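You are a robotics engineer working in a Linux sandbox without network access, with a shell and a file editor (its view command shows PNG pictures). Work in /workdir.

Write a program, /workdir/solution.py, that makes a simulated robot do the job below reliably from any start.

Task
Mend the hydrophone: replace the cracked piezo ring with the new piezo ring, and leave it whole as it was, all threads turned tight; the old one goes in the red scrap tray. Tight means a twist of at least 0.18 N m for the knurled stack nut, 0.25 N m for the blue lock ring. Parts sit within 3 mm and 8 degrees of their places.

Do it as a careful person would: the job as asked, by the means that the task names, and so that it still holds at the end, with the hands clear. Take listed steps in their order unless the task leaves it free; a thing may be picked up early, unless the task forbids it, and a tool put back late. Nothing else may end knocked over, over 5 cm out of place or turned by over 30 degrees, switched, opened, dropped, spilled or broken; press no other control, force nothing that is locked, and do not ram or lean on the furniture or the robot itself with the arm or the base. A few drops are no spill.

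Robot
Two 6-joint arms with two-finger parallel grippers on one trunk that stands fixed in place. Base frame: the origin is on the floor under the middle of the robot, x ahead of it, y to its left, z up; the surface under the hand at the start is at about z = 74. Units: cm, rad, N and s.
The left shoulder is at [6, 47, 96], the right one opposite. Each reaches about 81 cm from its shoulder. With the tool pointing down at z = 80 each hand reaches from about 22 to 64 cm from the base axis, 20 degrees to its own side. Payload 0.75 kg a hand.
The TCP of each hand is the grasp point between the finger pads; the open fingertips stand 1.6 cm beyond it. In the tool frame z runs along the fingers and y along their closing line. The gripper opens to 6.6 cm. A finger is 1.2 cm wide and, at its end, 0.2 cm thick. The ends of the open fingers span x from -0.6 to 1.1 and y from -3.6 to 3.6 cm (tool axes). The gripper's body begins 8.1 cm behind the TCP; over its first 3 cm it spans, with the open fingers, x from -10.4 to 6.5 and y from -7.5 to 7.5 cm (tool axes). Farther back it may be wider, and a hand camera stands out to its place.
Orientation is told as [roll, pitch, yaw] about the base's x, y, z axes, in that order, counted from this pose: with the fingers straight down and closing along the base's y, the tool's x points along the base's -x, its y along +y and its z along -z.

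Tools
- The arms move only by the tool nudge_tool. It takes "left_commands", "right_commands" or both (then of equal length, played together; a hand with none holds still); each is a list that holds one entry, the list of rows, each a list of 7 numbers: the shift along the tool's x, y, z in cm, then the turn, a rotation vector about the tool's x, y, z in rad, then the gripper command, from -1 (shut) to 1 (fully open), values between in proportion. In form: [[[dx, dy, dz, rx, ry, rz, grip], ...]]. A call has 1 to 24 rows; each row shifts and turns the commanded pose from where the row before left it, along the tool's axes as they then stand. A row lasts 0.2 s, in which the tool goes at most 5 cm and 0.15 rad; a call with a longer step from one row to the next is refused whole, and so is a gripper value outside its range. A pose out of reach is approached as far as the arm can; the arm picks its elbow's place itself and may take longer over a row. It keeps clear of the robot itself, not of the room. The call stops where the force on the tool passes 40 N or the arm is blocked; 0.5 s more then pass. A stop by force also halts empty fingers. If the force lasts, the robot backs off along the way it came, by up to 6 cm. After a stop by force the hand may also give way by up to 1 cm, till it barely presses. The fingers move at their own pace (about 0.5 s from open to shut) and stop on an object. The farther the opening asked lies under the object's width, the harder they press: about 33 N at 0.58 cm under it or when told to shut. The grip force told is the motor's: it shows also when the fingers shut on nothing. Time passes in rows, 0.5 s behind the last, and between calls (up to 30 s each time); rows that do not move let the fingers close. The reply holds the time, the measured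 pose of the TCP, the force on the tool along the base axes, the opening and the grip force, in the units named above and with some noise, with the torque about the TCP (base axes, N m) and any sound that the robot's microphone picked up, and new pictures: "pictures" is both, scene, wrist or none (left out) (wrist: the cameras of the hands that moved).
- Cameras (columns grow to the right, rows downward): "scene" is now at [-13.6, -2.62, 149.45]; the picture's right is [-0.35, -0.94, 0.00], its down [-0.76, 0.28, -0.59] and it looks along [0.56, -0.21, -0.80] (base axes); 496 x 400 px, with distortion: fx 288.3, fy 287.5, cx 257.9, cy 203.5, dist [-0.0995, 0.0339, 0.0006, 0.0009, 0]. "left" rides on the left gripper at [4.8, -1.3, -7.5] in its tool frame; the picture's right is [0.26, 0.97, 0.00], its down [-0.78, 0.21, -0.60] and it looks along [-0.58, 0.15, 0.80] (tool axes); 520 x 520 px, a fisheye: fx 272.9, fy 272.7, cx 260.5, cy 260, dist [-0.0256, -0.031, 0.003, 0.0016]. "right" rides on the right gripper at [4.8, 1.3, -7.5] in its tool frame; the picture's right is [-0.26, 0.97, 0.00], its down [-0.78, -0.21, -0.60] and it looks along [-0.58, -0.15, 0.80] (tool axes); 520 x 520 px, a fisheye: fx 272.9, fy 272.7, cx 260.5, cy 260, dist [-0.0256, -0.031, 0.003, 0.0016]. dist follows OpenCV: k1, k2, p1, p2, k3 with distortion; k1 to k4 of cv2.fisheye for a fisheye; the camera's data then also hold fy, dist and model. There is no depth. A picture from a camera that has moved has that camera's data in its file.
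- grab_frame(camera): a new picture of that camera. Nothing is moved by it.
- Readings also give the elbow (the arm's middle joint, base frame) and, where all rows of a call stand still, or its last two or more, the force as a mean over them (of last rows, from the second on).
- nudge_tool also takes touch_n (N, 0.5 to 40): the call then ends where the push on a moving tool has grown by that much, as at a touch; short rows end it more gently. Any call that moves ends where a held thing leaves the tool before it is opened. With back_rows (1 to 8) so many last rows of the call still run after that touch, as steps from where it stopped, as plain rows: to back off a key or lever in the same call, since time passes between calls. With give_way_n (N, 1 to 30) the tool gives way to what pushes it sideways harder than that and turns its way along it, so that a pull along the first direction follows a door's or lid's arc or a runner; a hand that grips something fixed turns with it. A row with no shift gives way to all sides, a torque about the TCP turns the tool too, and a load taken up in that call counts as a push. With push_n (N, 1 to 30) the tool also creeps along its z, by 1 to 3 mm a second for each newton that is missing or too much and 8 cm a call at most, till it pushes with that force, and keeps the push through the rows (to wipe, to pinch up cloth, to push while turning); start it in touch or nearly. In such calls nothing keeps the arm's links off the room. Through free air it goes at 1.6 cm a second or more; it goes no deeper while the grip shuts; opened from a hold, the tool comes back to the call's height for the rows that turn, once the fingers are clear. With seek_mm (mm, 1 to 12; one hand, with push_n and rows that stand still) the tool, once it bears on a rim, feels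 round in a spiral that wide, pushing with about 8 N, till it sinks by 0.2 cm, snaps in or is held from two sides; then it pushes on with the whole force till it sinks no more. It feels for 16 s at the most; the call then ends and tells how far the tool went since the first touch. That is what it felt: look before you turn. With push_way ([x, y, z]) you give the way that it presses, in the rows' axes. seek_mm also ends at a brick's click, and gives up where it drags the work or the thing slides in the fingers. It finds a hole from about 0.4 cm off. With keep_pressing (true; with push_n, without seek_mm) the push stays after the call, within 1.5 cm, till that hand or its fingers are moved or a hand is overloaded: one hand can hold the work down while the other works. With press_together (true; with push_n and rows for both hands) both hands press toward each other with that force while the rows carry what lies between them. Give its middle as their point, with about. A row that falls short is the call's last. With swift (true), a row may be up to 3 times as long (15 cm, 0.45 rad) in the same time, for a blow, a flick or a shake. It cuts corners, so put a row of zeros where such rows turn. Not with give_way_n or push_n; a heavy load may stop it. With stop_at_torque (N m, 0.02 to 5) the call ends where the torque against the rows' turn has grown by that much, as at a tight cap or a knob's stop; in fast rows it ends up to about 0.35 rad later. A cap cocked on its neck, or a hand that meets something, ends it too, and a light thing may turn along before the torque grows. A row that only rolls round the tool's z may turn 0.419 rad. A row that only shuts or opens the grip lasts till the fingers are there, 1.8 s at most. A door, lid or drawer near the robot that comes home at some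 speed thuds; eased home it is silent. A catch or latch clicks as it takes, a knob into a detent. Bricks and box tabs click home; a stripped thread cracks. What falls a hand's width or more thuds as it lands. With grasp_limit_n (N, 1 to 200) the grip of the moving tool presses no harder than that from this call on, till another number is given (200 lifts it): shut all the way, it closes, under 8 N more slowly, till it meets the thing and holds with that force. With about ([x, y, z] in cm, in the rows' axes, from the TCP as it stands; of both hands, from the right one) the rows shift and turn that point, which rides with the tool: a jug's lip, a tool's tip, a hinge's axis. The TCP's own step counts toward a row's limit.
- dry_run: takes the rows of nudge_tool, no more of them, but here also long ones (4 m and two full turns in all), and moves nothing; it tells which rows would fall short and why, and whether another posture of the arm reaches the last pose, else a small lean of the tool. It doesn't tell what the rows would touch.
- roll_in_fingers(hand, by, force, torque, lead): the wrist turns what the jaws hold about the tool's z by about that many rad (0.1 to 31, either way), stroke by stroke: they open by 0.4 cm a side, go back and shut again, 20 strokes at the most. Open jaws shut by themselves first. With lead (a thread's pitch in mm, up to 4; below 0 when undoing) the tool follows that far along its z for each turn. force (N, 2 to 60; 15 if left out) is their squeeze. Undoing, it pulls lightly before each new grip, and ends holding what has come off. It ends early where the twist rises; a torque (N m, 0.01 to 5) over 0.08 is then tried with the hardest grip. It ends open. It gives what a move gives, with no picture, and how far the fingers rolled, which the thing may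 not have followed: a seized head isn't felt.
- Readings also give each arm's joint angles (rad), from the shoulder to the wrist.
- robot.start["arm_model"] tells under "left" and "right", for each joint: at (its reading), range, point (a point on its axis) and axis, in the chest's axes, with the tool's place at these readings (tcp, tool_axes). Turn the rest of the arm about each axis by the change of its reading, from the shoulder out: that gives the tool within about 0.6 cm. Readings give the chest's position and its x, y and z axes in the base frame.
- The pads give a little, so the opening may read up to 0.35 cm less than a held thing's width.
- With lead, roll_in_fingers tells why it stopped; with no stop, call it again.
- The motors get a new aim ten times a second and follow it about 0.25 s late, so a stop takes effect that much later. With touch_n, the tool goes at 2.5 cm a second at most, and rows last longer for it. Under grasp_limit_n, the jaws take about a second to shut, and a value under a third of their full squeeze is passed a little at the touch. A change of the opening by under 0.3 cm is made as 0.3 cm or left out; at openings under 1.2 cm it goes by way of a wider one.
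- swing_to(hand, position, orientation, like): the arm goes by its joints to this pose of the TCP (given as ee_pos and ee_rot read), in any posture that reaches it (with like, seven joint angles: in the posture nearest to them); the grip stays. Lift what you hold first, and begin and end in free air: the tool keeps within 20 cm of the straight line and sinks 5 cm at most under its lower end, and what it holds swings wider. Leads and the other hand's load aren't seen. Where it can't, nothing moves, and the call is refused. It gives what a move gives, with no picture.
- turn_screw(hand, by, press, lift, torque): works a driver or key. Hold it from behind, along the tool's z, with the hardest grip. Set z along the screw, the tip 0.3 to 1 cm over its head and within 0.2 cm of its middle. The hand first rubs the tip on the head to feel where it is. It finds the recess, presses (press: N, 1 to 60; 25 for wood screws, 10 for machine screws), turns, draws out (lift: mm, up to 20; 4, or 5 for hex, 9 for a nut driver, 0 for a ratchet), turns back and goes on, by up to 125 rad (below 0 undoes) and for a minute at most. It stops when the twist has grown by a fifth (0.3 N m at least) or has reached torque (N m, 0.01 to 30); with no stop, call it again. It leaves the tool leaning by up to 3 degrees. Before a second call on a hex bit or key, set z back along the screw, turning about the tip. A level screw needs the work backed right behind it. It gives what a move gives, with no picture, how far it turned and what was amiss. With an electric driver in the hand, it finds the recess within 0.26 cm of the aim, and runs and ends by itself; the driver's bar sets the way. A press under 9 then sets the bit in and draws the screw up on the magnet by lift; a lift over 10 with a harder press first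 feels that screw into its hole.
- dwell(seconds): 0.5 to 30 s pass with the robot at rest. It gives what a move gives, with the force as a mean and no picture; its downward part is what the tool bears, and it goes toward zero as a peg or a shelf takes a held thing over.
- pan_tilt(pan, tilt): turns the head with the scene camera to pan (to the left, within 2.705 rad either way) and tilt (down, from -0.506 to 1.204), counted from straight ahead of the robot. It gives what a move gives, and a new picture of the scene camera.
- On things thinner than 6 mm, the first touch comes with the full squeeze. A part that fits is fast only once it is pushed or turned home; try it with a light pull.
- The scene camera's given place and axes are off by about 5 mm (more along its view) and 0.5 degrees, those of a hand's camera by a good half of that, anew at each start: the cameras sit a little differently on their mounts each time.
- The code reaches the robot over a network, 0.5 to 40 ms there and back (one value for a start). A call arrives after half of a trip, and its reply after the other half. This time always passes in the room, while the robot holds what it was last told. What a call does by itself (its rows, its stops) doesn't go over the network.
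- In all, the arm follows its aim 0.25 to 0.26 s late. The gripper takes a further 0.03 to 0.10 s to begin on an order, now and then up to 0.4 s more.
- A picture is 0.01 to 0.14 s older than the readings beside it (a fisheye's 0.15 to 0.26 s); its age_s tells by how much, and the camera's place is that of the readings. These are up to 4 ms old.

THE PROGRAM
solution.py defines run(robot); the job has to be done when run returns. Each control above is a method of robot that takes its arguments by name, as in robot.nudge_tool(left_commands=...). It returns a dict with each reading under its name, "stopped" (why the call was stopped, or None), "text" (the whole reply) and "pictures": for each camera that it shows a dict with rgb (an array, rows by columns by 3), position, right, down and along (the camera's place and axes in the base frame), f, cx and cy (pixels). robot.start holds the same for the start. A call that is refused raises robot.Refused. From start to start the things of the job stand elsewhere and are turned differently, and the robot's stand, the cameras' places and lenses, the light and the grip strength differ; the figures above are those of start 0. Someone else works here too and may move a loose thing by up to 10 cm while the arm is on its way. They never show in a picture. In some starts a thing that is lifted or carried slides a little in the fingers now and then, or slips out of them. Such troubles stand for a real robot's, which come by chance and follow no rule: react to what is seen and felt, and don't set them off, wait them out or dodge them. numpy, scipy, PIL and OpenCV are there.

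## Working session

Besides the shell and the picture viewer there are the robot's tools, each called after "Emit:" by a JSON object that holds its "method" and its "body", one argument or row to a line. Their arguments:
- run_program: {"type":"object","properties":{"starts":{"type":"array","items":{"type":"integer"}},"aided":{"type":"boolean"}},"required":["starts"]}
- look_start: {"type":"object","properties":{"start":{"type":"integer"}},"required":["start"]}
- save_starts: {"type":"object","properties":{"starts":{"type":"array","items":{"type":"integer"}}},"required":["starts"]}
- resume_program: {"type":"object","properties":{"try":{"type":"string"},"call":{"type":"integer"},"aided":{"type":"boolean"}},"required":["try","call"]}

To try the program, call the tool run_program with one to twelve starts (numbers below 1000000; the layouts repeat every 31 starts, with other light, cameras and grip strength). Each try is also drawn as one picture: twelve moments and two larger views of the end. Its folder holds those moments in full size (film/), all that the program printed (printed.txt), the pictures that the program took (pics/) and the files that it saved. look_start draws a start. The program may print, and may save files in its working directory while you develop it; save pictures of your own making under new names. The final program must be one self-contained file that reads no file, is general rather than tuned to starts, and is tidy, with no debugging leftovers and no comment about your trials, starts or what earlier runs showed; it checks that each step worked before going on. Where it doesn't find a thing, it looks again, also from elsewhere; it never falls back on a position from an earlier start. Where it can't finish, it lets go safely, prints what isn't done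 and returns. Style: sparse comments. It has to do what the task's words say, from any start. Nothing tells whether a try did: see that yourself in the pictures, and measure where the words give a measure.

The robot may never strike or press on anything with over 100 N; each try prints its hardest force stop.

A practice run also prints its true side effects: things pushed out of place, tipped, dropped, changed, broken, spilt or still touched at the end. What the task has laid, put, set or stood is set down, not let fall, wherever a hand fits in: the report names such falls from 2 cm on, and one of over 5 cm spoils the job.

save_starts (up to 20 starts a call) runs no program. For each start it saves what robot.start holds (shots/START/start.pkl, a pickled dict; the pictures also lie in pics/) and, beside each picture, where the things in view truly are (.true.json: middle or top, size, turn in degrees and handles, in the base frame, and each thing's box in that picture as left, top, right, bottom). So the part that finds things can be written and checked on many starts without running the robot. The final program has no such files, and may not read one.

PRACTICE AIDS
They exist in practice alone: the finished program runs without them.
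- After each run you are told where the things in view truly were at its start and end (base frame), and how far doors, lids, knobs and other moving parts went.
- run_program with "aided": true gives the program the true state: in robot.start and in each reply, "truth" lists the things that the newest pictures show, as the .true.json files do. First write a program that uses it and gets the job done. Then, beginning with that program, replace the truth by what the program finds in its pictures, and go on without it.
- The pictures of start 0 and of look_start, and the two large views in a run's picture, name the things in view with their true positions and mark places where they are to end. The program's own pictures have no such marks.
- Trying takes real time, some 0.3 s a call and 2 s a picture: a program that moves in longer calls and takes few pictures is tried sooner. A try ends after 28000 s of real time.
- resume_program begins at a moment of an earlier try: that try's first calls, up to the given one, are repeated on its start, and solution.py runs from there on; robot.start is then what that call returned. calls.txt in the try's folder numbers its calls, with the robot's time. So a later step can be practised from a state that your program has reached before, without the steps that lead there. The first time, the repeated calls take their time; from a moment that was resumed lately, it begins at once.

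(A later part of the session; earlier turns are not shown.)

```bash
cd /workdir; cat src/j_job.py src/k_job.py
```

```text
HEAD_LOOKS = [(0., 0.93), (-0.3, 0.85), (0.2, 1.05)]
# Looks at the cage for calibration: height over it, turn of the hand, distance in front of it.
FIRST_LOOKS = [(7, 0, 0), (7, 1.2, 0), (11, 0.5, 4), (8, -0.5, 3), (6, -1.2, 0)]
ROUND_LOOKS = [(4.5, -2.7, 0), (4.5, -1.35, 0), (10, -0.4, 3), (4.5, 0, 0), (4.5, 1.35, 0), (4.5, 2.7, 0)]
# The same for the holder: height, turn, distance, lean.
SIDE_LOOKS = [(8, 0, 9, 0.55), (4, 0.3, 7, 0.7), (4, -0.3, 7, 0.6), (6, 0.1, 12, 0.9), (3, 0, 6, 0.77)]


class Bench:
    """Where things are, and how the arms get about between them."""

    def __init__(self, robot):
        self.link = Link(robot)
        self.arms = [Arm(self.link, side) for side in ('left', 'right')]
        self.stack, self.new = hydrophone(), piezo('new piezo ring', None)
        self.lying = []
        self.mat = self.tray = self.foot = self.gland = self.worker = self.holder = self.way = self.parallax = None
        self.holding = False

    def things(self, but=None):
        blocks = body_blocks(self.foot, self.gland) + tray_walls(self.tray)
        if self.holding:
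            blocks += hand_blocks(*hold_pose(self.foot, self.way), 1.2)
        return blocks + [part.block() for part in self.lying if part is not but and part.foot is not None]

    def blocks(self, back=0., but=None):
        return surroundings(self.mat, back) + self.things(but)

    def rise(self, arm):
        if arm.p[2] < CRUISE - 0.7:
            arm.follow(arm.ascent(CRUISE))

    def go_home(self, arm):
        arm.go(at((30, 40 * np.sign(arm.kin.shoulder[1])), TABLE + 28), tool(0), CRUISE)

    def go(self, arm, p, R, level=CRUISE):
        """The other arm makes way, unless it holds the hydrophone."""
        for other in self.arms:
            if other is not arm and not (self.holding and other is self.holder):
                self.go_home(other)
        arm.go(p, R, level)

    def unhold(self):
        if self.holding:
            arm = self.holder
            self.go_home(self.worker)
            arm.relax()
            arm.open(HOLD_OPENING)
            arm.shift(arm.p - 4.5 * arm.R[:, 2], step=1.5)
            self.holding = False
            self.go_home(arm)

    def nearest_arm(self, point):
        free = [arm for arm in self.arms if not (self.holding and arm is self.holder)]
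        return min(free, key=lambda arm: gap(arm.kin.shoulder, point) + 25 * (not arm.sights))

    def look_at(self, point, height=17.):
        """A view of a place on the bench, from as nearly above it as an arm gets."""
        arm = self.nearest_arm(point)
        for lean in rad(np.arange(0, 61, 10)):
            R = tool(arm.facing(point), lean)
            p = at(point, TABLE) - height / np.cos(lean) * R[:, 2]
            path = np.linspace(at(arm.p, p[2]), p, 12)
            if self.holding and clearance(*hand_balls(path, R, OPENING), self.blocks()).min() < 1.5:
                continue
            if arm.reaches(p, R):
                self.rise(arm)
                arm.opening = OPENING
                self.go(arm, p, R, p[2] if self.holding else CRUISE)
                return arm.look()
        return None

    def searching(self, *hints):
        """Views of these places, then of the whole mat."""
        places = [at((x, y), TABLE) for x in (38, 56) for y in np.linspace(self.mat.right + 9, self.mat.left - 9, 3)]
        if self.holding:
            yield from filter(None, map(self.look_at, hints))
            self.unhold()
        yield from filter(None, map(self.look_at, [*hints, *sorted(places, key=lambda place: gap(place, hints[0]))]))

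    def survey(self):
        """The mat, the hydrophone and the tray, roughly, from the head; gives that view."""
        for arm in self.arms:
            self.go_home(arm)
        for pan, tilt in HEAD_LOOKS:
            view = View(self.link.call('pan_tilt', pan=pan, tilt=tilt)['pictures']['scene'])
            mat = find_mat(view)
            foot, tray = (find_cage(view, mat), find_tray(view, mat)) if mat else (None, None)
            if foot is not None and tray:
                self.mat, self.foot, self.tray = mat, foot, tray
                return view
        raise Trouble('the hydrophone and the scrap tray are not both in sight')

    def see_tray(self):
        for view in self.searching(self.tray.middle, self.tray.middle):
            tray = find_tray(view, self.mat)
            if tray and gap(tray.middle, self.tray.middle) < 3.5:
                self.tray = tray
                return
            self.tray = tray or self.tray
        raise Trouble('the scrap tray is not in sight')

    def spot_in(self, view, part):
        """Find a part that lies somewhere in this view; true if it is there."""
        known = self.things(part) + [tray_block(self.tray)] * (part.lost is None)
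        places = find_strays(view, self.mat, known, part is self.new)[:5]
        if part.lost is not None:
            places += [self.foot + (3.2 + part.radius) * heading(a) for a in np.arange(10) * TURN / 10]
        fits = [locate(view, part.shape, place, 1.5, 0.8) for place in places if gap(place, view.p) < 45]
        fits = [fit for fit in fits if fit and fit.score > 0.45 and clearance(fit.foot[None], 0.8, known) > 0]
        if fits:
            part.foot, part.lost = at(max(fits, key=lambda fit: fit.score).foot, TABLE), None
        return bool(fits)

    def seek(self, part, *hints):
        if not any(self.spot_in(view, part) for view in self.searching(*hints)):
            raise Trouble(f'the {part.name} is not in sight')

    def notice_moved(self, view, load):
        """True if a lying part that should show in the view, past the hand's load, is found elsewhere in it."""
        for part in self.lying:
            top = part.foot + part.height * UP
            sight = np.linspace(top, view.p, 60)
            rim = top + part.radius * np.array([heading(a) for a in range(7)])
            if view.sees(rim).all() and norm(sight - load, axis=1).min() > 3.5:
                if clearance(sight, 0.7, self.things(part)) > 0 and not locate(view, part.shape, part.foot, 1., 0.8):
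                    if self.spot_in(view, part):
                        return True
        return False

    def calibrate(self, arm, poses):
        """Look at the cage from these poses and fit the arm to what it saw; gives the hydrophone's foot, or None."""
        views, foot, before, arm.opening = [], None, arm.offset, OPENING
        for p, R in poses:
            self.go(arm, p, R)
            views.append(arm.look())
        if not arm.sights:
            fit_mount(arm, views)
        arm.sights.append([])
        for wide in (True, False, False):
            arm.sights[-1] = []
            for view in map(arm.posed, views):
                guess = find_cage(view, self.mat) if wide else foot
                fit = guess is not None and locate(view, WHOLE, guess, *((3, 1.6, 0.14) if wide else (0.8, 0.6, 0.04)))
                if fit:
                    arm.sights[-1].append((view.motors, (fit.foot + WHOLE.top * fit.axis - view.p) @ view.R))
            if len(arm.sights[-1]) < 3:
                break
            foot, misses = fit_joints(arm)
            if not wide and (misses < 2).sum() >= max(4, len(views) - 1):
                return foot, [arm.posed(view) for view in views]
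        arm.sights.pop()
        arm.offset = before
        return None, views

    def calibrate_from_above(self, arm, looks):
        for _ in range(3):
            poses, facing = [], arm.facing(self.foot)
            for height, turn, distance in looks:
                p, R = self.foot + (WHOLE.top + height) * UP - distance * heading(facing + turn), tool(facing + turn)
                nearer = (p - back * heading(facing) for back in range(40))
                poses.append((next(p for p in nearer if arm.reaches(p, R)), R))
            foot, views = self.calibrate(arm, poses)
            if foot is not None:
                self.foot = foot
                return views
            tray = self.tray
            self.survey()
            self.tray = tray
        raise Trouble('the hydrophone could not be measured')

    def side_poses(self):
        poses = [(self.foot + (WHOLE.top + height) * UP - distance * heading(self.way + turn),
                  flipped(self.way + turn, lean)) for height, turn, distance, lean in SIDE_LOOKS]
        return [(p, R) for p, R in poses
                if self.holder.reaches(p, R) and clearance(*hand_balls(p, R, OPENING), self.blocks()) > 2]

    def see_hydrophone(self, arm):
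        """Renew the place of the hydrophone, whatever is left on it, from a new view; gives that view."""
        view, tall = arm.look(), self.stack and self.stack[-1].height > 2
        shape, seat = (self.stack[-1].shape, self.stack[-1].seat) if tall else (flange(self.stack), 0.)
        fit = locate(view, shape, self.foot + seat * UP, 2.5, 0.5)
        if not fit or fit.score < 0.45:
            raise Trouble('the hydrophone is not where it was')
        self.foot = at(standing(view, shape, fit, TABLE + seat), TABLE)
        return view

    def see_gland(self):
        """The way that the cable gland points, or None."""
        self.worker.opening = OPENING
        self.go(self.worker, self.foot + (WHOLE.top + 3) * UP - 2 * heading(self.way), tool(self.way))
        return find_gland([self.see_hydrophone(self.worker)], self.foot)

    def calibrate_holder(self):
        """Fit the holder to looks from its side, and turn its frame into line with the worker's."""
        arm = self.holder
        foot = self.calibrate(arm, self.side_poses())[0]
        if foot is None or gap(foot, self.foot) > 4.5:
            raise Trouble('the holding hand could not measure the hydrophone')
        turn = arm.facing(self.foot) - arm.facing(foot)
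        arm.offset[0] += turn
        self.parallax = arm.kin.shoulder + rotation(turn * UP) @ (foot - arm.kin.shoulder) - self.foot

    def find_all(self):
        scene = self.survey()
        hints = find_strays(scene, self.mat, body_blocks(self.foot) + [tray_block(self.tray)], True)
        self.calibrate_from_above(self.nearest_arm(self.foot), FIRST_LOOKS)
        self.see_tray()
        self.seek(self.new, *hints[:3], self.foot)
        self.lying = [self.new]


GLAND_WIDTHS = (0.98, 1.7)


class Handling(Bench):
    """Moving the whole hydrophone and loose parts."""

    def __init__(self, robot):
        super().__init__(robot)
        self.plan = self.origin = self.held = None
        self.turned = 0.

    def take_body(self, arm, R):
        """Take the whole hydrophone by its lock ring; gives the way from its foot to the fingertips."""
        arm.opening = OPENING
        self.go(arm, self.foot + (WHOLE.top + 3.5) * UP, R)
        self.see_hydrophone(arm)
        p = self.foot + RING_THREAD.level * UP + 0.3 * R[:, 2] * [1, 1, 0]
        arm.settle(p + 8.5 * UP, R, 0.4)
        arm.shift(p + 1.5 * UP, R, 2.)
        arm.settle(p, R, 0.3, tries=3)
        if not arm.grip(200, *RING_THREAD.widths):
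            raise Trouble('the hydrophone could not be gripped')
        return p - self.foot

    def let_body_go(self, arm, hold):
        self.foot = at(arm.p - hold, TABLE)
        arm.relax()
        arm.open()
        self.rise(arm)

    def drag(self, arm, route):
        blocks = surroundings(self.mat, max(p[0] for p in route) + 5)
        points = [at(p, TABLE + RING_THREAD.level) for p in route]
        choices = [tool(arm.facing(route[1]) + swing, lean) for lean in LEANS for swing in rad([0, 20, -20, 40, -40])]
        R = next((R for R in choices if clearance(*hand_balls(points, R, OPENING), blocks).min() > 0.5
                  and all(arm.reaches(p, R, CRUISE + 1.5) for p in points)), None)
        if R is None:
            raise Trouble('the hydrophone is out of reach')
        hold = self.take_body(arm, R)
        way = arm.line(route[1] + hold, R, 0.6)
        arm.follow(way + arm.line(route[2] + hold, R, 0.6, way[-1]))
        self.let_body_go(arm, hold)

    def swivel(self, by):
        arm, yaw = self.worker, self.worker.facing(self.foot) - by / 2
        hold = self.take_body(arm, tool(yaw))
        arm.follow(arm.orbit(self.foot + hold, yaw, by, 0.13))
        self.turned = wrap(self.turned + by)
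        self.let_body_go(arm, hold)

    def choose_station(self):
        while True:
            self.plan = make_plan(self.arms, self.mat, self.foot, self.tray, self.new.foot)
            self.worker, self.holder, self.way = self.plan.worker, self.plan.holder, self.plan.heading
            if self.plan.mover.sights:
                break
            self.calibrate_from_above(self.plan.mover, FIRST_LOOKS)
        self.origin = self.foot if self.origin is None else self.origin
        for part, spot in zip([*self.stack[::-1], self.new], self.plan.spots):
            part.spot = spot

    def bring_to_station(self):
        """Slide the hydrophone to where both hands reach it, with its cable gland toward the holder."""
        arm, station = self.worker, self.plan.station
        if gap(self.foot, station) > 0.7:
            self.drag(self.plan.mover, self.plan.route)
        looks = ROUND_LOOKS if arm.sights else FIRST_LOOKS[1:] + ROUND_LOOKS
        gland = find_gland(self.calibrate_from_above(arm, looks), self.foot)
        for again in range(4):
            if gap(self.foot, station) > (1.7 if again else 1.3):
                self.drag(arm, np.linspace(self.foot, station, 3))
            elif gland is not None and abs(wrap(self.way + np.pi - gland)) > 0.09:
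                self.swivel(wrap(self.way + np.pi - gland))
            else:
                break
            gland = self.see_gland()
        if gland is None or abs(wrap(self.way + np.pi - gland)) > 0.15 or gap(self.foot, station) > 2:
            raise Trouble('the hydrophone does not stand as planned')
        self.gland, self.way = gland, wrap(gland + np.pi)
        self.calibrate_holder()

    def stage(self, part):
        """Bring a part over if the working hand could not get it while the other one holds the hydrophone."""
        holder = hand_blocks(*hold_pose(self.foot, self.way), HOLD_OPENING)
        blocks = self.blocks(part.foot[0] + 3, part) + holder
        if best_pose(self.worker, part.foot + part.grip, 0., blocks, part.opening)[0] < 1.2:
            self.carry(part, self.free_spot(part))

    def put_back(self):
        """Return the hydrophone to where it stood."""
        if abs(self.turned) > 0.25:
            self.swivel(-self.turned)
        route = drag_route(self.plan.mover, self.foot, self.origin, [tray_block(self.tray)], 0.3)
        if route and gap(self.foot, self.origin) > 2:
            self.drag(self.plan.mover, route)

    def hold(self):
        """Pinch the cable gland, so that the body can neither turn nor lift."""
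        if self.holder.width < GLAND_WIDTHS[0]:
            self.unhold()
        for _ in range(4):
            if self.holding:
                return
            for part in self.lying[:]:
                if clearance(*hand_balls(*hold_pose(self.foot, self.way), HOLD_OPENING), [part.block()]) < 1:
                    self.carry(part, self.free_spot(part))
            gland = self.see_gland()
            if gland is not None and abs(wrap(gland - self.gland)) < 0.7:
                self.gland, self.way = gland, wrap(gland + np.pi)
            self.pinch()
        if not self.holding:
            raise Trouble('the cable gland could not be gripped')

    def pinch(self):
        arm, foot = self.holder, self.foot + self.parallax
        p, R = hold_pose(foot, self.way)
        arm.opening = HOLD_OPENING
        self.go(arm, p - 4.5 * R[:, 2], R)
        for slack in (0.3, 0.35, 0.5):
            arm.settle(p - 2 * R[:, 2], R, 0.2)
            arm.settle(p, R, 0.25, tries=3)
            if norm(arm.p - p) < slack:
                self.holding = arm.grip(200, *GLAND_WIDTHS)
                break
        arm.least_width = -1.
        arm.relax()
        if not self.holding:
            arm.open(HOLD_OPENING)
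            arm.shift(p - 4.5 * R[:, 2], R)

    def grasp(self, arm, part, R):
        """Shut the fingers on a part that has just been seen."""
        p = part.foot + part.grip + 0.4 * R[:, 2] * [1, 1, 0]
        within = np.array([0.22, 0.22, 0.1 + 0.1 * min(part.height, 2)])
        for slack in (1, 1.3, 1.8):
            if slack > 1 or arm.p[2] > part.foot[2] + part.height:
                arm.settle(at(p, part.foot[2] + part.height + 0.6), R, 0.35, 2.5, tries=3)
            arm.settle(p, R, within, tries=3)
            if norm((arm.p - p) / within) < slack:
                break
        else:
            raise Trouble(f'the fingers do not come to rest at the {part.name}')
        if not arm.grip(part.force, part.width - 0.3, part.width + 0.3):
            arm.open(part.opening)
            return False
        part.hang, self.held = (part.foot - arm.p) @ arm.R * [1, 0, 1], (arm, part)
        return True

    def let_go(self):
        arm, part = self.held
        arm.open(part.opening)
        self.held = None

    def pick(self, arm, part, R):
        """Take a lying part; false if it is not there."""
        arm.opening = part.opening
        for side in (2.2, 1.):
            self.go(arm, part.foot + (part.height + 3.5) * UP, R)
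            view = arm.look()
            fit = locate(view, part.shape, part.foot, side, 0.8)
            if not fit:
                return False
            off, part.foot = norm(fit.foot - part.foot), standing(view, part.shape, fit, TABLE, 0.3)
            if off < 1.2:
                break
        if not self.grasp(arm, part, R):
            return False
        self.lying.remove(part)
        return True

    def bring(self, foot, R):
        """Take the held part over everything else to where its foot is at this point."""
        arm, part = self.held
        self.go(arm, foot - R @ part.hang, R, CRUISE - 0.5 - part.hang @ R[2])

    def lay(self, spot, R):
        arm, part = self.held
        p = spot - R @ part.hang
        self.bring(spot + (1.5 + part.skirt) * UP, R)
        arm.settle(p + (1.5 + part.skirt) * UP, R, 0.5)
        arm.shift(p - 0.3 * UP, R, 0.6)
        part.foot = at(arm.p + arm.R @ part.hang, spot[2])
        self.let_go()
        self.lying.append(part)

    def free_spot(self, part):
        """The part's own spot, or the nearest place that will do if something has got there."""
        blocks = self.blocks(but=part) + [tray_block(self.tray)] + hand_blocks(*hold_pose(self.foot, self.way), 1.2)
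        places = part.spot + np.array([(x, y, 0) for x in range(-30, 31, 2) for y in range(-30, 31, 2)])
        places = places[over_mat(self.mat, places, 2) & (clearance(places[:, None], part.radius, blocks) > 1.3)
                        & (norm((places - self.worker.kin.shoulder)[:, :2], axis=1) < 56.5)]
        for place in sorted(places, key=lambda place: gap(place, part.spot)):
            if best_pose(self.worker, place + part.grip, 0., blocks, part.opening)[0] > 0.3:
                return place
        raise Trouble(f'there is no room for the {part.name}')

    def passage(self, part, *points):
        """An arm and its orientations to take a part between points, or (None, None)."""
        arms = [self.worker] if self.holding else [self.worker, self.holder]
        blocks = self.blocks(max(p[0] + (8 if p[2] > TABLE else 3) for p in points), part)
        return best_poses(arms, [p + part.grip for p in points], blocks, part.opening)

    def relay(self, part, spot):
        """A free place from which the other arm can take the part on."""
        places = np.array([at((x, y), TABLE) for x in np.arange(26, 52, 3.) for y in np.arange(-18, 19, 3.)])
        blocks = self.blocks(but=part) + [tray_block(self.tray)]
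        places = places[over_mat(self.mat, places, 4) & (clearance(places[:, None], 3, blocks) > 1.5)]
        for place in sorted(places, key=lambda p: max(gap(p, arm.kin.shoulder) for arm in self.arms))[:40]:
            if self.passage(part, part.foot, place)[0] and self.passage(part, place, spot)[0]:
                return place
        raise Trouble(f'the {part.name} cannot be handed over')

    def carry(self, part, spot):
        for _ in range(5):
            goal, (arm, poses) = spot, self.passage(part, part.foot, spot)
            if not arm and self.holding:
                self.unhold()
                continue
            if not arm:
                goal = self.relay(part, spot)
                arm, poses = self.passage(part, part.foot, goal)
            if not self.pick(arm, part, poses[0]):
                self.seek(part, part.foot)
                continue
            self.lay(goal, poses[1])
            if goal is spot:
                return
        raise Trouble(f'the {part.name} could not be moved')

    def park(self, part):
        """Lay down the part that the upright working hand holds."""
        for _ in range(3):
            spot = self.free_spot(part)
            R = best_pose(self.worker, spot + part.grip, 0., self.blocks(), part.opening)[1]
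            if not self.lying:
                break
            self.bring(at(spot, CRUISE - 0.5), R)
            if not self.notice_moved(self.worker.look(), self.worker.p + R @ (part.hang + part.height / 2 * DOWN[2])):
                break
        self.lay(spot, R)

    def fetch(self, part):
        """Take a lying part in the upright working hand."""
        for _ in range(5):
            self.hold()
            R = best_pose(self.worker, part.foot + part.grip, 0., self.blocks(but=part), part.opening)[1]
            if R is None:
                self.carry(part, self.free_spot(part))
            elif self.pick(self.worker, part, R):
                return
            else:
                self.seek(part, part.foot)
        raise Trouble(f'the {part.name} could not be picked up')
```

```bash
cd /workdir; cat src/l_job.py src/m_job.py src/n_main.py
```

```text
class Turning(Handling):
    """Working the threads of the nut and the lock ring."""

    def __init__(self, robot):
        super().__init__(robot)
        self.idle_twists = [0.15]

    @property
    def square(self):
        """The yaw at which the working hand is clear of the holding one at any height."""
        ahead = self.worker.facing(self.foot)
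        return ahead + wrap(self.way + np.pi - ahead)

    @property
    def yaw(self):
        ahead = self.worker.facing(self.foot)
        return ahead + wrap(bearing(-self.worker.R[:, 0]) - ahead)

    def window(self, thread):
        middle, half = (self.square, 0.55) if thread is RING_THREAD else (self.worker.facing(self.foot), 2.5)
        return middle - half, middle + half

    def turn(self, part, way, **options):
        """Follow a way whose last stretch turns the part; true if it is stopped."""
        reply = self.worker.follow(way, may_stop='stop_at_torque' in options, **options)
        if not part.thread.widths[0] < self.worker.width < part.thread.widths[1]:
            raise Trouble(f'the {part.name} slipped while it was turned')
        return bool(reply['stopped'])

    def stroke(self, part, first, last, step, **options):
        """Take hold of a threaded part with the hand at one yaw and turn it to another; true if it is stopped."""
        arm, thread, yaw = self.worker, part.thread, self.yaw
        p = self.foot + (thread.level + thread.pitch * np.clip(part.undone, 0, thread.turns)) * UP
        arm.opening, arm.least_width = min(OPENING, thread.widths[1] + 1.2), -1.
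        if arm.p[2] > p[2] + 1:
            arm.settle(p + (2 if thread is RING_THREAD else 1.2) * UP, tool(yaw), 0.3, 2.)
            arm.settle(p, tool(yaw), 0.3, tries=3)
        starting = last < first and part.undone > thread.turns - 0.6
        back = arm.orbit(p, yaw, first - yaw, 0.42)
        forth = arm.orbit(p - 0.4 * starting * UP, first, last - first, step, thread.pitch * (last - first) / TURN,
                          back[-1])
        if thread is RING_THREAD and not options and norm(arm.p - p) < 0.45:
            stopped = self.turn(part, [*back, back[-1], 0., *forth], swift=True, grasp_limit_n=200)
        else:
            arm.follow(back, swift=True)
            arm.settle(p, tool(first), np.array([0.25, 0.25, 0.25 if part.undone > 2 else 0.17]), tries=3)
            if not arm.grip(200, *thread.widths):
                raise Trouble(f'the {part.name} could not be gripped to turn it')
            stopped = self.turn(part, forth, swift=step > 0.14, **options)
        part.undone += (self.yaw - first) / TURN
        return stopped

    def unscrew(self, part, turns):
        first, last = self.window(part.thread)
        count = int(np.ceil(turns * TURN / (last - first)))
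        for _ in range(count):
            self.stroke(part, last - turns * TURN / count, last, 0.13 if part.undone < 0.1 else 0.38)

    def twist(self, part):
        """Turn the gripped part on by little steps; true if it takes its twist on top of the wrist's friction."""
        arm, twists = self.worker, []
        p, yaw = arm.p, self.yaw
        for by in 0.03 * np.arange(1, 15):
            self.turn(part, arm.line(p, tool(yaw - by), 1.))
            twists = [*twists[-1:], arm.twist - np.median(self.idle_twists)]
            if len(twists) > 1 and min(twists) > part.thread.twist + 0.1 or by > 0.15 and max(twists) < 0.07:
                break
        part.undone += (self.yaw - yaw) / TURN
        return np.mean(twists) > part.thread.twist + 0.03

    def tighten(self, part):
        """Run the thread down till it is tight. One that is tight far too soon, or never, is askew."""
        last, first = self.window(part.thread)
        stops = 0
        while part.undone > -1.5 and stops < 4:
            near = part.undone < (first - last) / TURN + 0.2
            if not self.stroke(part, first, last, 0.13 if near else 0.33, stop_at_torque=0.1):
                self.idle_twists.append(self.worker.twist)
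            elif not self.twist(part):
                stops += 1
            elif part.undone > 1.3:
                break
            else:
                part.undone = 0.
                self.worker.open(min(OPENING, part.thread.widths[1] + 1.2))
                return
        part.undone, part.askew = 0., True
        raise Trouble(f'the {part.name} does not get tight where it should')


AIM = np.array([0.12, 0.12, 0.3])


class Assembly(Turning):
    """Taking the hydrophone apart and putting it together again."""

    def see_top(self, part):
        """Look at the hydrophone from above; true if the part sits on top of it."""
        arm, level = self.worker, TABLE + part.seat
        arm.opening = max(arm.opening, part.opening)
        for height, turn in ((2.5, 0), (4, 0.5), (3, -0.5)):
            p = self.foot + (max(STUD_TOP, part.seat + part.height) + height) * UP
            self.go(arm, p, tool(self.square + turn))
            view = arm.look()
            fit = locate(view, part.shape, at(self.foot, level), 1.5 if turn else 1., 0.8 if part.thread else 0.4)
            if fit and -0.45 < fit.foot[2] - level < (1.1 if part.undone or part.askew else 0.5):
                part.foot = standing(view, part.shape, fit, level, 0.45)
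                self.foot = at(part.foot, TABLE)
                return True
        return False

    def comes_up(self, pull):
        """Pull on what is gripped, by aiming that far above it; true if it gives."""
        arm, p = self.worker, self.worker.p
        reply = arm.shift(p + pull * UP, step=0.4)
        if arm.p[2] - p[2] > 0.45 * pull or reply.get('heard') == 'pop':
            return True
        arm.relax()
        return False

    def lift_clear(self, part):
        arm, top = self.worker, TABLE + (CAP_TOP if part.shape is CAGE else STUD_TOP)
        level = max(top + 1 + part.skirt + part.hang[2], arm.p[2] + 0.5)
        arm.shift(at(self.foot, level) - arm.R @ part.hang * [1, 1, 0], step=0.8)

    def take_off(self, part):
        if part not in self.stack:
            return
        self.hold()
        arm = self.worker
        if not self.see_top(part):
            raise Trouble(f'the {part.name} is not in sight')
        if part.thread:
            self.unscrew(part, max(0.7, part.thread.turns + 0.35 - part.undone))
        if part.thread is NUT_THREAD:
            part.hang, self.held = part.grip, (arm, part)
        else:
            if part.thread:
                arm.open()
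                arm.shift(self.foot + (WHOLE.top - 1) * UP, tool(self.square))
            if not self.grasp(arm, part, tool(self.square)):
                raise Trouble(f'the {part.name} could not be gripped')
        if not any(map(self.comes_up, (2., 2.7, 3.3) if part.shape is CAP else (1.3,))):
            raise Trouble(f'the {part.name} does not come off')
        self.stack.remove(part)
        part.askew = False
        self.lift_clear(part)
        self.park(part)

    def find_cracked(self):
        """The cracked ring is the darker of the two, seen from the side by both hands."""
        arm, rings, contrast = self.worker, (self.stack[0], self.stack[2]), 0.
        self.hold()
        if not self.see_top(self.stack[-1]):
            raise Trouble('the stack is not in sight')
        self.go(arm, self.foot + (STUD_TOP + 2.5) * UP - 3.5 * heading(self.square), tool(self.square))
        for view, foot in ((arm.look(), self.foot), (self.holder.look(), self.foot + self.parallax)):
            side = foot + 1.42 * np.array([heading(bearing(view.p - foot) + a) for a in np.linspace(-0.8, 0.8, 17)])
            X = np.array([side + (ring.seat + 0.6) * UP for ring in rings])
            seen = view.sees(X).all(0)
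            if seen.sum() > 5:
                lower, upper = np.median(view.sample(view.image, view.project(X[:, seen])).mean(-1), 1)
                contrast += np.log((lower + 5) / (upper + 5))
        if abs(contrast) < 0.15:
            raise Trouble('the two piezo rings look alike')
        return rings[int(contrast > 0)]

    def line_up(self, part):
        """See the held part beside the hydrophone's top; gives that top and the pose that sets the part upright."""
        arm, tall = self.worker, part.height > 2
        shape, seat = (self.stack[-1].shape, self.stack[-1].seat) if tall else (flange(self.stack), 0.)
        level = max(STUD_TOP, seat + shape.top)
        inward = np.sign(self.square - arm.facing(self.foot))
        for turn in np.arange(0.45 * tall, 1.5, 0.3):
            yaw = self.window(part.thread)[1] if part.thread is NUT_THREAD else self.square + inward * turn
            beside = self.foot + (level + 1.8 + part.skirt) * UP + (part.radius + 1.8) * heading(yaw)
            if arm.reaches(at(beside, CRUISE) + part.grip, tool(yaw)):
                break
        self.bring(beside, tool(yaw))
        view, axis = arm.look(), UP
        foot = arm.p + arm.R @ part.hang
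        held = locate(view, part.shape, foot, 0.6, 0.4, 0.12)
        base = locate(view, shape, self.foot + seat * UP, 0.8, 0.3)
        if held:
            lean = held.axis - UP
            axis = unit(UP + lean * max(0, 1 - 0.1 / (part.height * norm(lean) + 1e-6)))
            foot = standing(view, part.shape, held, foot[2], 0.35) + part.height * (UP - axis)
            part.hang = (foot - arm.p) @ arm.R
        if base:
            self.foot = at(standing(view, shape, base, TABLE + seat), TABLE)
        return self.foot + level * UP, upright(axis).T @ arm.R

    def wiggle(self, p, R, radius):
        """Bear down at p while spiralling outward, so that a hole that was just missed is found."""
        arm, p = self.worker, p - 0.2 * UP
        way = arm.line(p, R, 0.3)
        for r in radius * np.sqrt(np.linspace(0, 1, int(300 * radius ** 2))[1:]):
            way += arm.line(p + r * heading(r * TURN / 0.11), R, 1., way[-1])
        arm.follow(arm.pressing(way, 3.5))

    def lower(self, part, top, R):
        """Let the held part down from the hydrophone's top; gives how far above its seat it ends."""
        arm, stride = self.worker, 0.7
        seated = at(top, TABLE + part.seat) - R @ part.hang
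        above = top[2] + part.skirt - TABLE - part.seat
        arm.settle(seated + (above + 0.5) * UP, R, AIM, tries=3)
        while above > 0.3:
            aim = max(above - stride, -0.5)
            arm.shift(seated + aim * UP, R, 0.4)
            above, stride = arm.p[2] - seated[2], 1.3
            if above > max(aim + 0.45, 0.3):
                self.wiggle(seated + above * UP, R, 0.3)
                if arm.p[2] - seated[2] > above - 0.25:
                    break
                seated, above = at(arm.p, seated[2]), arm.p[2] - seated[2]
        return arm.p[2] - seated[2]

    def press_home(self):
        """Push what is gripped down firmly; true if it then stands a light pull."""
        arm = self.worker
        for force in (27, 33):
            p, R = arm.p, arm.R
            for depth in np.arange(1.6, 5, 0.6):
                if arm.shift(p - depth * UP, R, 0.5, may_stop=True)['stopped'] or arm.push > force:
                    break
            arm.shift(arm.p, R, 1.)
            if not self.comes_up(0.5):
                return True
        return False

    def start_nut(self, part, top, R):
        """Find the stud with the nut and give it its first stroke; true if it then stands a pull."""
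        arm = self.worker
        last, first = self.window(part.thread)
        p = top - R @ part.hang
        arm.settle(p + 0.5 * UP, R, 0.75 * AIM)
        self.wiggle(p - 0.1 * UP, R, 0.27)
        way = arm.orbit(at((p + arm.p) / 2, arm.p[2] - 0.15), first, last - first, 0.25, -0.08)
        self.turn(part, arm.pressing(way, 2), swift=True, stop_at_torque=0.15)
        part.undone += (self.yaw - first) / TURN
        return not self.comes_up(1.1)

    def set_on(self, part):
        """Fetch a part and seat it, or start it on its thread."""
        self.fetch(part)
        for _ in range(4):
            top, R = self.line_up(part)
            part.undone = part.thread.turns if part.thread else 0.
            if part.thread is NUT_THREAD:
                seated = self.start_nut(part, top, R)
            elif part.shape is CAP:
                seated = self.lower(part, top, R) < 1 and self.press_home()
            else:
                seated = self.lower(part, top, R) < 0.45
            if seated:
                self.stack.append(part)
                self.let_go()
                return
            self.lift_clear(part)
        raise Trouble(f'the {part.name} does not go on')

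    def put_on(self, part):
        if part.askew:
            self.take_off(part)
        if part not in self.stack:
            self.set_on(part)
        else:
            self.hold()
            if not self.see_top(part):
                self.lose(part, self.foot)
                raise Trouble(f'the {part.name} has fallen off')
        if part.thread:
            self.tighten(part)
        if not self.see_top(part):
            raise Trouble(f'the {part.name} does not sit in its place')

    def lose(self, part, place):
        if part in self.stack:
            self.stack.remove(part)
        part.foot, part.lost, part.askew = None, place, False
        self.lying.append(part)

    def tray_spot(self, part):
        """The middle of the tray's floor, or the nearest point in the tray that a hand gets to."""
        shifts = [np.array([x, y, z]) for z in (0, 0.6, 1.2) for x in (0, -1.5, 1.5, -3, 3) for y in (0, -1.5, 1.5)]
        for shift in sorted(shifts, key=lambda shift: norm(shift * [1, 1, 4])):
            spot = self.tray.middle + TRAY_FLOOR * UP + rotation(self.tray.angle * UP) @ shift
            if self.passage(part, spot)[0]:
                return spot
        raise Trouble('the scrap tray is out of reach')

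    def scrap(self, part):
        self.see_tray()
        part.opening = part.width + 1.2
        self.carry(part, self.tray_spot(part))
        part.foot[2] = TABLE + TRAY_FLOOR
        view = self.look_at(part.foot)
        tray, fit = find_tray(view, self.mat) or self.tray, locate(view, part.shape, part.foot, 2., 0.8)
        if not fit or clearance(at(fit.foot, TABLE)[None], 0, [tray_block(tray)]) > 0:
            raise Trouble(f'the {part.name} does not lie in the tray')


class Job(Assembly):
    """The steps in their order, each tried again if it fails."""

    def __init__(self, robot):
        super().__init__(robot)
        self.parts, self.cracked = self.stack[:], None
        self.undone = ['the new piezo ring is not fitted', 'the hydrophone is not closed and tight',
                       'the cracked ring is not in the scrap tray']

    def set_up(self):
        self.unhold()
        self.lying, self.gland = [], None
        self.find_all()
        self.choose_station()
        self.bring_to_station()
        self.stage(self.new)
        self.hold()

    def free_hands(self):
        """Lay down what is carried and lift the hands clear; gives a part that has slipped out, and where."""
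        arm, part = self.held or (None, None)
        place = arm and arm.p
        if part and part not in self.stack and arm.width > part.width - 0.6:
            if gap(arm.p, self.foot) < 1.5 and not self.comes_up(1.3):
                self.stack.append(part)
                part.askew = not part.thread
            else:
                arm.shift(arm.p + max(0.5, CRUISE - arm.p[2] - part.hang @ arm.R[2]) * UP, step=1.)
                self.park(part) if arm is self.worker else self.lay(part.foot, arm.R)
            part = None
        self.held = None
        for arm in self.arms:
            if not (self.holding and arm is self.holder):
                arm.relax()
                arm.open(min(OPENING, max(arm.opening, arm.width + 1.7)))
                self.rise(arm)
        return part, place

    def recover(self, trouble):
        """Empty the hands, let the hydrophone stand up straight, and find what has been dropped."""
        part, place = self.free_hands()
        if not isinstance(trouble, Dropped):
            self.unhold()
        if part and gap(place, self.foot) < 2 and part.seat:
            part.askew = True
            if not self.see_top(part):
                self.lose(part, place)
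            elif part not in self.stack:
                self.stack.append(part)
        elif part:
            self.lose(part, place)
        for part in self.lying:
            if part.foot is None:
                self.seek(part, part.lost)

    def attempt(self, step, *arguments):
        last = None
        for _ in range(6):
            try:
                if last:
                    print(f'Trying again: {last}.')
                    self.recover(last)
                return step(*arguments)
            except Trouble as trouble:
                last = trouble
        raise last

    def open_up(self):
        for part in self.parts[:-3:-1]:
            self.attempt(self.take_off, part)
        self.cracked = self.attempt(self.find_cracked)
        self.new.seat = self.cracked.seat
        for part in self.stack[self.stack.index(self.cracked):][::-1]:
            self.attempt(self.take_off, part)

    def close_up(self):
        self.attempt(self.put_on, self.new)
        self.undone.pop(0)
        for part in self.parts[self.parts.index(self.cracked) + 1:]:
            self.attempt(self.put_on, part)
        self.undone.pop(0)

    def clear_away(self):
        self.attempt(self.unhold)
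        self.attempt(self.scrap, self.cracked)
        self.undone.pop(0)
        self.attempt(self.put_back)

    def withdraw(self):
        for step in (self.free_hands, self.unhold, *(partial(self.go_home, arm) for arm in self.arms)):
            try:
                step()
            except Trouble as trouble:
                print(f'While letting go: {trouble}.')


def run(robot):
    job = Job(robot)
    try:
        job.attempt(job.set_up)
        job.open_up()
        job.close_up()
        job.clear_away()
    except Exception as trouble:
        print(f'Stopped: {trouble}.')
    job.withdraw()
    print('Not done: ' + '; '.join(job.undone) + '.' if job.undone else 'The hydrophone is mended.')
```

```bash
cd /workdir; cat src/e_find.py; cat dev/wrap.py dev/g4.py dev/mk.sh dev/sum.sh dev/mm.sh; cat /tmp/sub.py
```

```text
WHOLE = Shape([(2.6, 0, 0, 4.2), (2.83, 0, 4.2, 5.6), (2.1, 0, 5.6, 10.7), (1.75, 0, 10.7, 11.5),
               (2.117, 1.9, 10.7, 12.6)],
              [(2.117, 12.6), (1.898, 12.6), (1.75, 11.5), (2.83, 5.6), (2.83, 4.2)],
              [(2.117, 10.7, 12.6), (2.83, 4.2, 5.6)], 12.6)
GLAND_LEVEL = 2.1
TRAY_HALF, TRAY_FLOOR, TRAY_HEIGHT = (5.5, 4.25), 0.4, 2.4
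CELL = 0.25
BENCH = np.stack(np.mgrid[20:78:CELL, -56:46:CELL], -1)
Mat = namedtuple('Mat', 'front right left')
Tray = namedtuple('Tray', 'middle angle')


def from_above(view, z):
    """Log colours of the bench as the view shows it at a level, and the cells that it does see."""
    X = np.dstack([BENCH, np.full(BENCH.shape[:2], z)])
    return np.log(view.sample(view.image, view.project(X)) + 10), view.sees(X)


def mat_mask(colour, seen):
    r, g, b = np.moveaxis(colour, -1, 0)
    middle = seen & (b - r > 0.15) & (np.abs(BENCH - (42, -8)) < (12, 18)).all(-1)
    return (b - r > 0.3 * np.median(np.r_[(b - r)[middle], 0.5])) & (b - g > -0.02)


def find_mat(view):
    mask = mat_mask(*from_above(view, TABLE))
    x, y = BENCH[:, 0, 0], BENCH[0, :, 1]
    across = cv2.medianBlur((mask[(x > 31) & (x < 54)].mean(0) > 0.2).astype(np.uint8)[None], 13)[0]
    right, left = y[(across == 0) & (y < -8)].max(initial=y[0]), y[(across == 0) & (y > -8)].min(initial=y[-1])
    along = mask[:, (y > right) & (y < left)].mean(1)
    return Mat(x[(along < 0.4) & (x < 36)].max(initial=x[0]), right, left) if left - right > 30 else None


def over_mat(mat, xy, margin):
    return (xy[..., 0] > mat.front + margin) & (xy[..., 1] > mat.right + margin) & (xy[..., 1] < mat.left - margin)


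def largest_patch(mask, bridge):
    """Cells of the largest patch, with gaps of up to bridge closed."""
    joined = cv2.dilate(mask.astype(np.uint8), np.ones((int(bridge / CELL) | 1,) * 2, np.uint8))
    labels = cv2.connectedComponents(joined)[1] * mask
    return BENCH[labels == 1 + np.bincount(labels.ravel(), minlength=2)[1:].argmax()]


def find_cage(view, mat):
    """The hydrophone's foot, roughly, from the yellow of its cage."""
    colour, seen = from_above(view, TABLE + 10)
    r, g, b = np.moveaxis(colour, -1, 0)
    hue = (r - g > -0.12) & (r + b - 2 * g < -0.1) & (b < cv2.blur(b, (49, 49)) - 0.3)
    yellow = (g - b) * (hue & seen & over_mat(mat, BENCH, -3) & (BENCH[..., 0] < 64))
    cells = largest_patch(yellow > max(0.15, np.sort(yellow, None)[-60] / 3), 1.3)
    return at(cells.mean(0), TABLE) if len(cells) * CELL ** 2 > 3 else None


def find_tray(view, mat):
    colour, seen = from_above(view, TABLE + TRAY_HEIGHT / 2)
    r, g, b = np.moveaxis(colour, -1, 0)
    cells = largest_patch(seen & over_mat(mat, BENCH, -3.5) & (r - g > 0.15) & (r + b - 2 * g > 0.2), 0.8)
    if len(cells) < 100:
        return None
    corners = cv2.boxPoints(cv2.minAreaRect(cells.astype(np.float32)))
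    short, long = sorted(np.diff(corners[:3], axis=0), key=norm)
    return Tray(at(corners.mean(0), TABLE), bearing(long)) if 7.5 < norm(short) and 10 < norm(long) < 15 else None


def find_strays(view, mat, known, white):
    """Small things on the mat that the known blocks do not account for, the plainest first."""
    colour, seen = from_above(view, TABLE + 0.8)
    on_mat, inner = mat_mask(colour, seen), cv2.blur(colour, (5, 5))
    steps = np.round(2.4 / CELL * np.array([heading(a)[:2] for a in np.arange(12) * np.pi / 6])).astype(int)
    around = np.array([np.roll(colour, s, (0, 1)) for s in steps])
    merit = np.sort(inner.min(-1) - around.min(-1) if white else norm(around - inner, axis=-1), 0)[1]
    merit = cv2.GaussianBlur(np.maximum(merit, 0), (0, 0), 1.5)
    beside_mat = np.sum([np.roll(on_mat, s, (0, 1)) for s in steps], 0) > 1
    merit *= seen & beside_mat & over_mat(mat, BENCH, -3) & (BENCH[..., 0] < 72)
    peaks = (merit > (0.06 if white else 0.15)) & (merit == cv2.dilate(merit, np.ones((13, 13), np.uint8)))
    places = [at(xy, TABLE) for xy in BENCH[peaks][np.argsort(-merit[peaks])]]
    return [p for p in places if clearance(np.linspace(p + 0.8 * UP, view.p, 120), 0, known) > 0.5]


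def find_gland(views, foot):
    """The way that the black cable gland points, or None."""
    angles = np.arange(180) * np.pi / 90
    X = foot + GLAND_LEVEL * UP + np.array([[r * heading(a) for r in (3.3, 3.6, 3.9)] for a in angles])
    merit, count = np.zeros(180), np.zeros(180)
    for view in views:
        seen = (view.sees(X) & unhidden(WHOLE, (X - foot).reshape(-1, 3), view.p - foot).reshape(180, 3)).all(1)
        light = np.log(view.sample(view.image, view.project(X))[..., 2] + 10).mean(1)
        seen = seen & np.roll(seen, 8) & np.roll(seen, -8)
        merit += seen * (np.minimum(np.roll(light, 8), np.roll(light, -8)) - light)
        count += seen
    merit = np.convolve(np.tile(merit / np.maximum(count, 1), 3), np.hanning(11) / 5, 'same')[180:360]
    return angles[merit.argmax()] if merit.max() > 0.25 else None


import pickle, time, traceback, sys, os, io
np.set_printoptions(precision=2, suppress=True, linewidth=220)
T0 = time.time()
DBG = open('dbg.txt', 'w')
def dbg(*a): __import__('builtins').print(*a, file=DBG, flush=True)
class Logged:
    def __init__(s, robot, base=0):
        s._r = robot; s.start = robot.start; s.Refused = robot.Refused; s.log = [('start', {}, robot.start)]; s.base = base; s.truth = {}
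    @property
    def n(s): return s.base + len(s.log) - 1
    def __getattr__(s, name):
        f = getattr(s._r, name)
        def g(**kw):
            t0 = time.time(); r = f(**kw); r['wall'] = time.time() - t0; s.log.append((name, kw, r)); s.truth.update(truths(r))
            if r.get('stopped') or r.get('heard'): dbg('   !! #%d' % s.n, str(r.get('stopped')).replace('; the commanded pose is now the measured one', ''), r.get('heard'))
            return r
        return g
    def save(s): pickle.dump(s.log, open('log.pkl', 'wb'))
def truths(r): return {t['name'] + ('*' if t['name'] == 'piezo ring' and t['centre'][2] > 78 else ''): t for t in r.get('truth', []) if 'centre' in t}
def tr(r, *keys):
    return '; '.join('%s %s y%d t%d' % (n.split()[-1] if 'piezo' not in n else n[:7], t['centre'], t['yaw'], t['tilt']) for n, t in truths(r).items() if any(k in n for k in keys or ('hydrophone b', 'hydrophone c', 'lock', 'cage', 'nut', 'insul', 'electr', 'piezo r')))
def show(a, tag=''):
    dbg('  ', tag, '#%d' % a.link.robot.n, a.side[0], a.p, 'yaw %.0f' % np.degrees(bearing(-a.R[:, 0])), 'F', a.reading('wrist_force'), 'T', a.reading('ft_torque'), 'w', a.width)
VIEWS = []; FITS = []; JOB = []
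def hook(owner, name, after):
    f = owner[name] if isinstance(owner, dict) else getattr(owner, name)
    def g(*a, **k):
        r = f(*a, **k); after(r, *a, **k); return r
    if isinstance(owner, dict): owner[name] = g
    else: setattr(owner, name, g)
def _fit(r, view, shape, foot, *a):
    if r is None: r = Fit(foot, UP, 0.)
    FITS.append((copy(view), shape, r, getattr(view, 'n', JOB[0].link.robot.n)))
    dbg('     fit #%d' % FITS[-1][3], 'h%.1f' % shape.top, r.foot, 'tilt', np.degrees(r.axis[:2]).round(1), 's %.2f' % r.score)
def _look(v, a): v.n = a.link.robot.n; v.side = a.side; VIEWS.append(v); v.truth = truths(a.link.reply)
hook(globals(), 'locate', _fit); hook(Arm, 'look', _look)
hook(globals(), 'fit_mount', lambda r, a, v: dbg('   mount %.2f' % r, a.eye))
hook(globals(), 'fit_joints', lambda r, a: dbg('   joints', a.side, r[0], r[1].round(1), np.degrees(a.offset)))
hook(globals(), 'find_gland', lambda r, *a: dbg('   gland', r and round(np.degrees(r)), tr(JOB[0].link.reply, 'body')))
hook(globals(), 'find_tray', lambda r, *a: dbg('   tray', r, tr(JOB[0].link.reply, 'tray')))
hook(globals(), 'find_strays', lambda r, *a: dbg('   strays', *r[:4]))
hook(globals(), 'make_plan', lambda r, *a: dbg('   plan', r.worker.side, r.station, round(np.degrees(r.heading)), r.margin, 'via', r.route[1], 'spots', *[p[:2] for p in r.spots]))
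_print = print
def print(*a, **k):
    _print(*a, **k)
    if not k: dbg('PRINT', *a)
hook(Arm, 'grip', lambda r, a, *k: show(a, 'grip' if r else 'GRIP FAILED'))
class Pk(pickle.Pickler):
    def persistent_id(s, o):
        if isinstance(o, Link): return 'link'
        for n in ('CAP', 'CAGE', 'NUT_THREAD', 'RING_THREAD'):
            if o is globals()[n]: return n
        if type(o) in (Shape, Mat, Tray, Plan): return (type(o).__name__, *o)
        if type(o) in (Arm, Part, Kinematics, Job): return None
    def reducer_override(s, o):
        if type(o) in (Arm, Part, Kinematics, Job): return (dict, ((('__class', type(o).__name__), ('__dict', o.__dict__)),))
        return NotImplemented
def thaw(o, seen):
    if id(o) in seen: return seen[id(o)]
    if isinstance(o, dict) and '__class' in o:
        x = seen[id(o)] = object.__new__(globals()[o['__class']]); x.__dict__.update({k: thaw(v, seen) for k, v in o['__dict'].items()}); return x
    if type(o) is tuple: return tuple(thaw(v, seen) for v in o)
    if type(o) is list: return [thaw(v, seen) for v in o]
    if isinstance(o, Plan): return Plan(*[thaw(v, seen) for v in o])
    return o
def checkpoint(job, name):
    r = job.link.robot; job.t = job.link.reply['t']; job.n = r.n; job.step = name; [a.motors for a in job.arms]
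    Pk(open('ck_%d.pkl' % r.n, 'wb')).dump(job); dbg('== %s done #%d t=%.0f real %.0f calls %.0f' % (name, r.n, job.t, time.time() - T0, sum(x[2].get('wall', 0) for x in r.log)), tr({'truth': list(r.truth.values())}, 'body'))
def begin(robot):
    if robot.start['t'] == 0:
        JOB.append(Job(Logged(robot))); return JOB[0]
    import glob
    for f in sorted(glob.glob('/workdir/runs/*/ck_*.pkl'), key=os.path.getmtime)[::-1]:
        link = Link(Logged(robot)); u = pickle.Unpickler(open(f, 'rb'))
        u.persistent_load = lambda i: link if i == 'link' else globals()[i] if isinstance(i, str) else globals()[i[0]](*i[1:])
        job = thaw(u.load(), {})
        if abs(job.t - robot.start['t']) < 0.3 and all(norm(a.kin.forward(a.solved[1])[0] - a.read_pose()[0]) < 0.3 for a in job.arms):
            link.robot.base = job.n; dbg('resumed', f, job.step); JOB.append(job); return job
    raise Exception('no checkpoint')
def finish(job):
    job.link.robot.save()
    light = lambda v: {k: x for k, x in v.__dict__.items() if k != 'image'}
    pickle.dump(([light(v) for v in VIEWS], [(light(v), tuple(s), tuple(f), n) for v, s, f, n in FITS]), open('views.pkl', 'wb'))
def steps(robot, table, first=id):
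    job = begin(robot); first(job); names = [n for n, _ in table]; t0 = time.time()
    try:
        for name, f in table[names.index(job.step) + 1 if hasattr(job, 'step') else 0:]:
            f(job); checkpoint(job, name)
    except Exception:
        dbg(traceback.format_exc()); print(traceback.format_exc()[-200:]); checkpoint(job, getattr(job, 'step', None))
    finally:
        finish(job); dbg('real %.0f s' % (time.time() - t0))
KEY = {'new piezo ring': 'piezo ring', 'lower piezo ring': 'piezo', 'upper piezo ring': 'piezo', 'brass electrode': 'electr', 'green insulator': 'insul', 'stack nut': 'stack nut', 'black cap': 'phone cap', 'yellow cage': 'cage'}
def tru(j, *k): return tr(j.link.reply, *k)
def near(j, part, a):
    return tr({'truth': [t for t in j.link.reply.get('truth', []) if gap(t.get('centre', (0, 0)), a.p) < 3 and KEY[part.name] in t['name'] and abs(t['centre'][2] - a.p[2] + part.grip[2] - part.height / 2) < 1 + part.skirt * 5]})
def body(j): return tru(j, 'hydrophone b')[5:]
hook(Assembly, 'line_up', lambda r, j, part, *a: dbg('   lined up', part.name, r[0], 'hang', part.hang, 'tilt', np.degrees(rotvec(r[1] @ j.worker.R.T)).round(1), near(j, part, j.worker)))
hook(Assembly, 'find_cracked', lambda r, j: dbg('   cracked', r.name, tru(j, 'cracked')))
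def _shift(r, a, p, *k, **o):
    j = JOB[0]; h = j.held; dbg('     shift #%d' % a.link.robot.n, 'to', p, 'off', a.p - p, 'F', a.reading('wrist_force'), h and near(j, h[1], a), body(j)[-7:])
hook(Arm, 'shift', _shift)
hook(Assembly, 'wiggle', lambda r, j, p, *k: dbg('     WIGGLE #%d' % j.link.robot.n, 'off', j.worker.p - p, 'F', j.worker.reading('wrist_force'), near(j, j.held[1], j.worker), body(j)[-7:]))
hook(Assembly, 'comes_up', lambda r, j, pull: dbg('     comes_up', pull, r))
hook(Assembly, 'lower', lambda r, j, part, *k: dbg('   lowered', part.name, 'to %.2f' % r))
hook(Arm, 'settle', lambda r, a, p, *k, **o: dbg('     settle #%d' % a.link.robot.n, r, a.p - p, 'bias', a.bias))
hook(Turning, 'turn', lambda r, j, part, way, **o: dbg('     turn #%d' % j.link.robot.n, 'u %.2f' % part.undone, 'yaw %.2f' % j.yaw, r, j.worker.p, 'Tz', j.worker.twist, 'Fz', j.worker.push, j.worker.width, tru(j, 'stack nut' if part.thread is NUT_THREAD else 'lock'), body(j)))
hook(Turning, 'twist', lambda r, j, part: dbg('   TWIST', part.name, r, 'u %.2f' % part.undone, 'idle %.2f' % np.median(j.idle_twists)))
def _lay(r, j, spot, R): dbg('   laid', j.lying[-1].name, j.lying[-1].foot)
hook(Handling, 'lay', _lay)
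def name(j):
    j.cracked = j.attempt(j.find_cracked); j.new.seat = j.cracked.seat
def off(i): return lambda j: (j.cracked is None or i >= j.parts.index(j.cracked)) and j.attempt(j.take_off, j.parts[i])
def on(i): return lambda j: i >= j.parts.index(j.cracked) and j.attempt(j.put_on, j.new if j.parts[i] is j.cracked else j.parts[i])
TABLE_ = [('setup', lambda j: j.attempt(j.set_up)), ('off6', off(6)), ('off5', off(5)), ('name', name)]
TABLE_ += [('off%d' % i, off(i)) for i in range(4, -1, -1)] + [('on%d' % i, on(i)) for i in range(7)]
TABLE_ += [('unhold', lambda j: j.attempt(j.unhold)), ('scrap', lambda j: j.attempt(j.scrap, j.cracked)), ('back', lambda j: j.attempt(j.put_back)), ('home', Job.withdraw)]
def run(robot):
    dbg(time.ctime()); steps(robot, TABLE_); dbg(time.ctime())
#!/bin/bash
cd /workdir; if [ -n "$1" ]; then cat src/*.py dev/wrap.py dev/$1.py > solution.py; else cat src/*.py > solution.py; fi; python -c "exec(open('/workdir/solution.py').read().replace(\"open('dbg.txt', 'w')\",'None'))" && wc -l solution.py
#!/bin/bash
for d in /workdir/runs/$1*; do echo "#### $(basename $d)"; grep -h "^==\|PRINT\|!!\|WIGGLE\|TWIST\|cracked\|plan\|FAILED\|lowered\|Error\|UTC\| 2026$" $d/dbg.txt | grep -v "torque grew\|lined\|laid\|shift" | sed 's/ calls [0-9]*//; s/ body \[/ [/' | cut -c1-${2:-170}; done
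#!/bin/bash
# mm.sh from to [drops] [moves]
cd /workdir/dev; export OMP_NUM_THREADS=1 OPENBLAS_NUM_THREADS=1
(timeout 560 python mock.py "range($1,$2,2)" $3 $4 > /tmp/m1.txt & timeout 560 python mock.py "range($1+1,$2,2)" $3 $4 > /tmp/m2.txt; wait); cat /tmp/m1.txt /tmp/m2.txt | cut -c1-${W:-330}
def path(f): return '/workdir/' + f if '/' in f else '/workdir/src/' + f + '.py'
def sub(f, a, b, n=1):
    f = path(f); s = open(f).read(); assert s.count(a) == n, (f, a, s.count(a)); open(f, 'w').write(s.replace(a, b))
def between(f, a, b, new):
    f = path(f); s = open(f).read(); i = s.index(a); j = s.index(b, i); open(f, 'w').write(s[:i] + new + s[j:])
```

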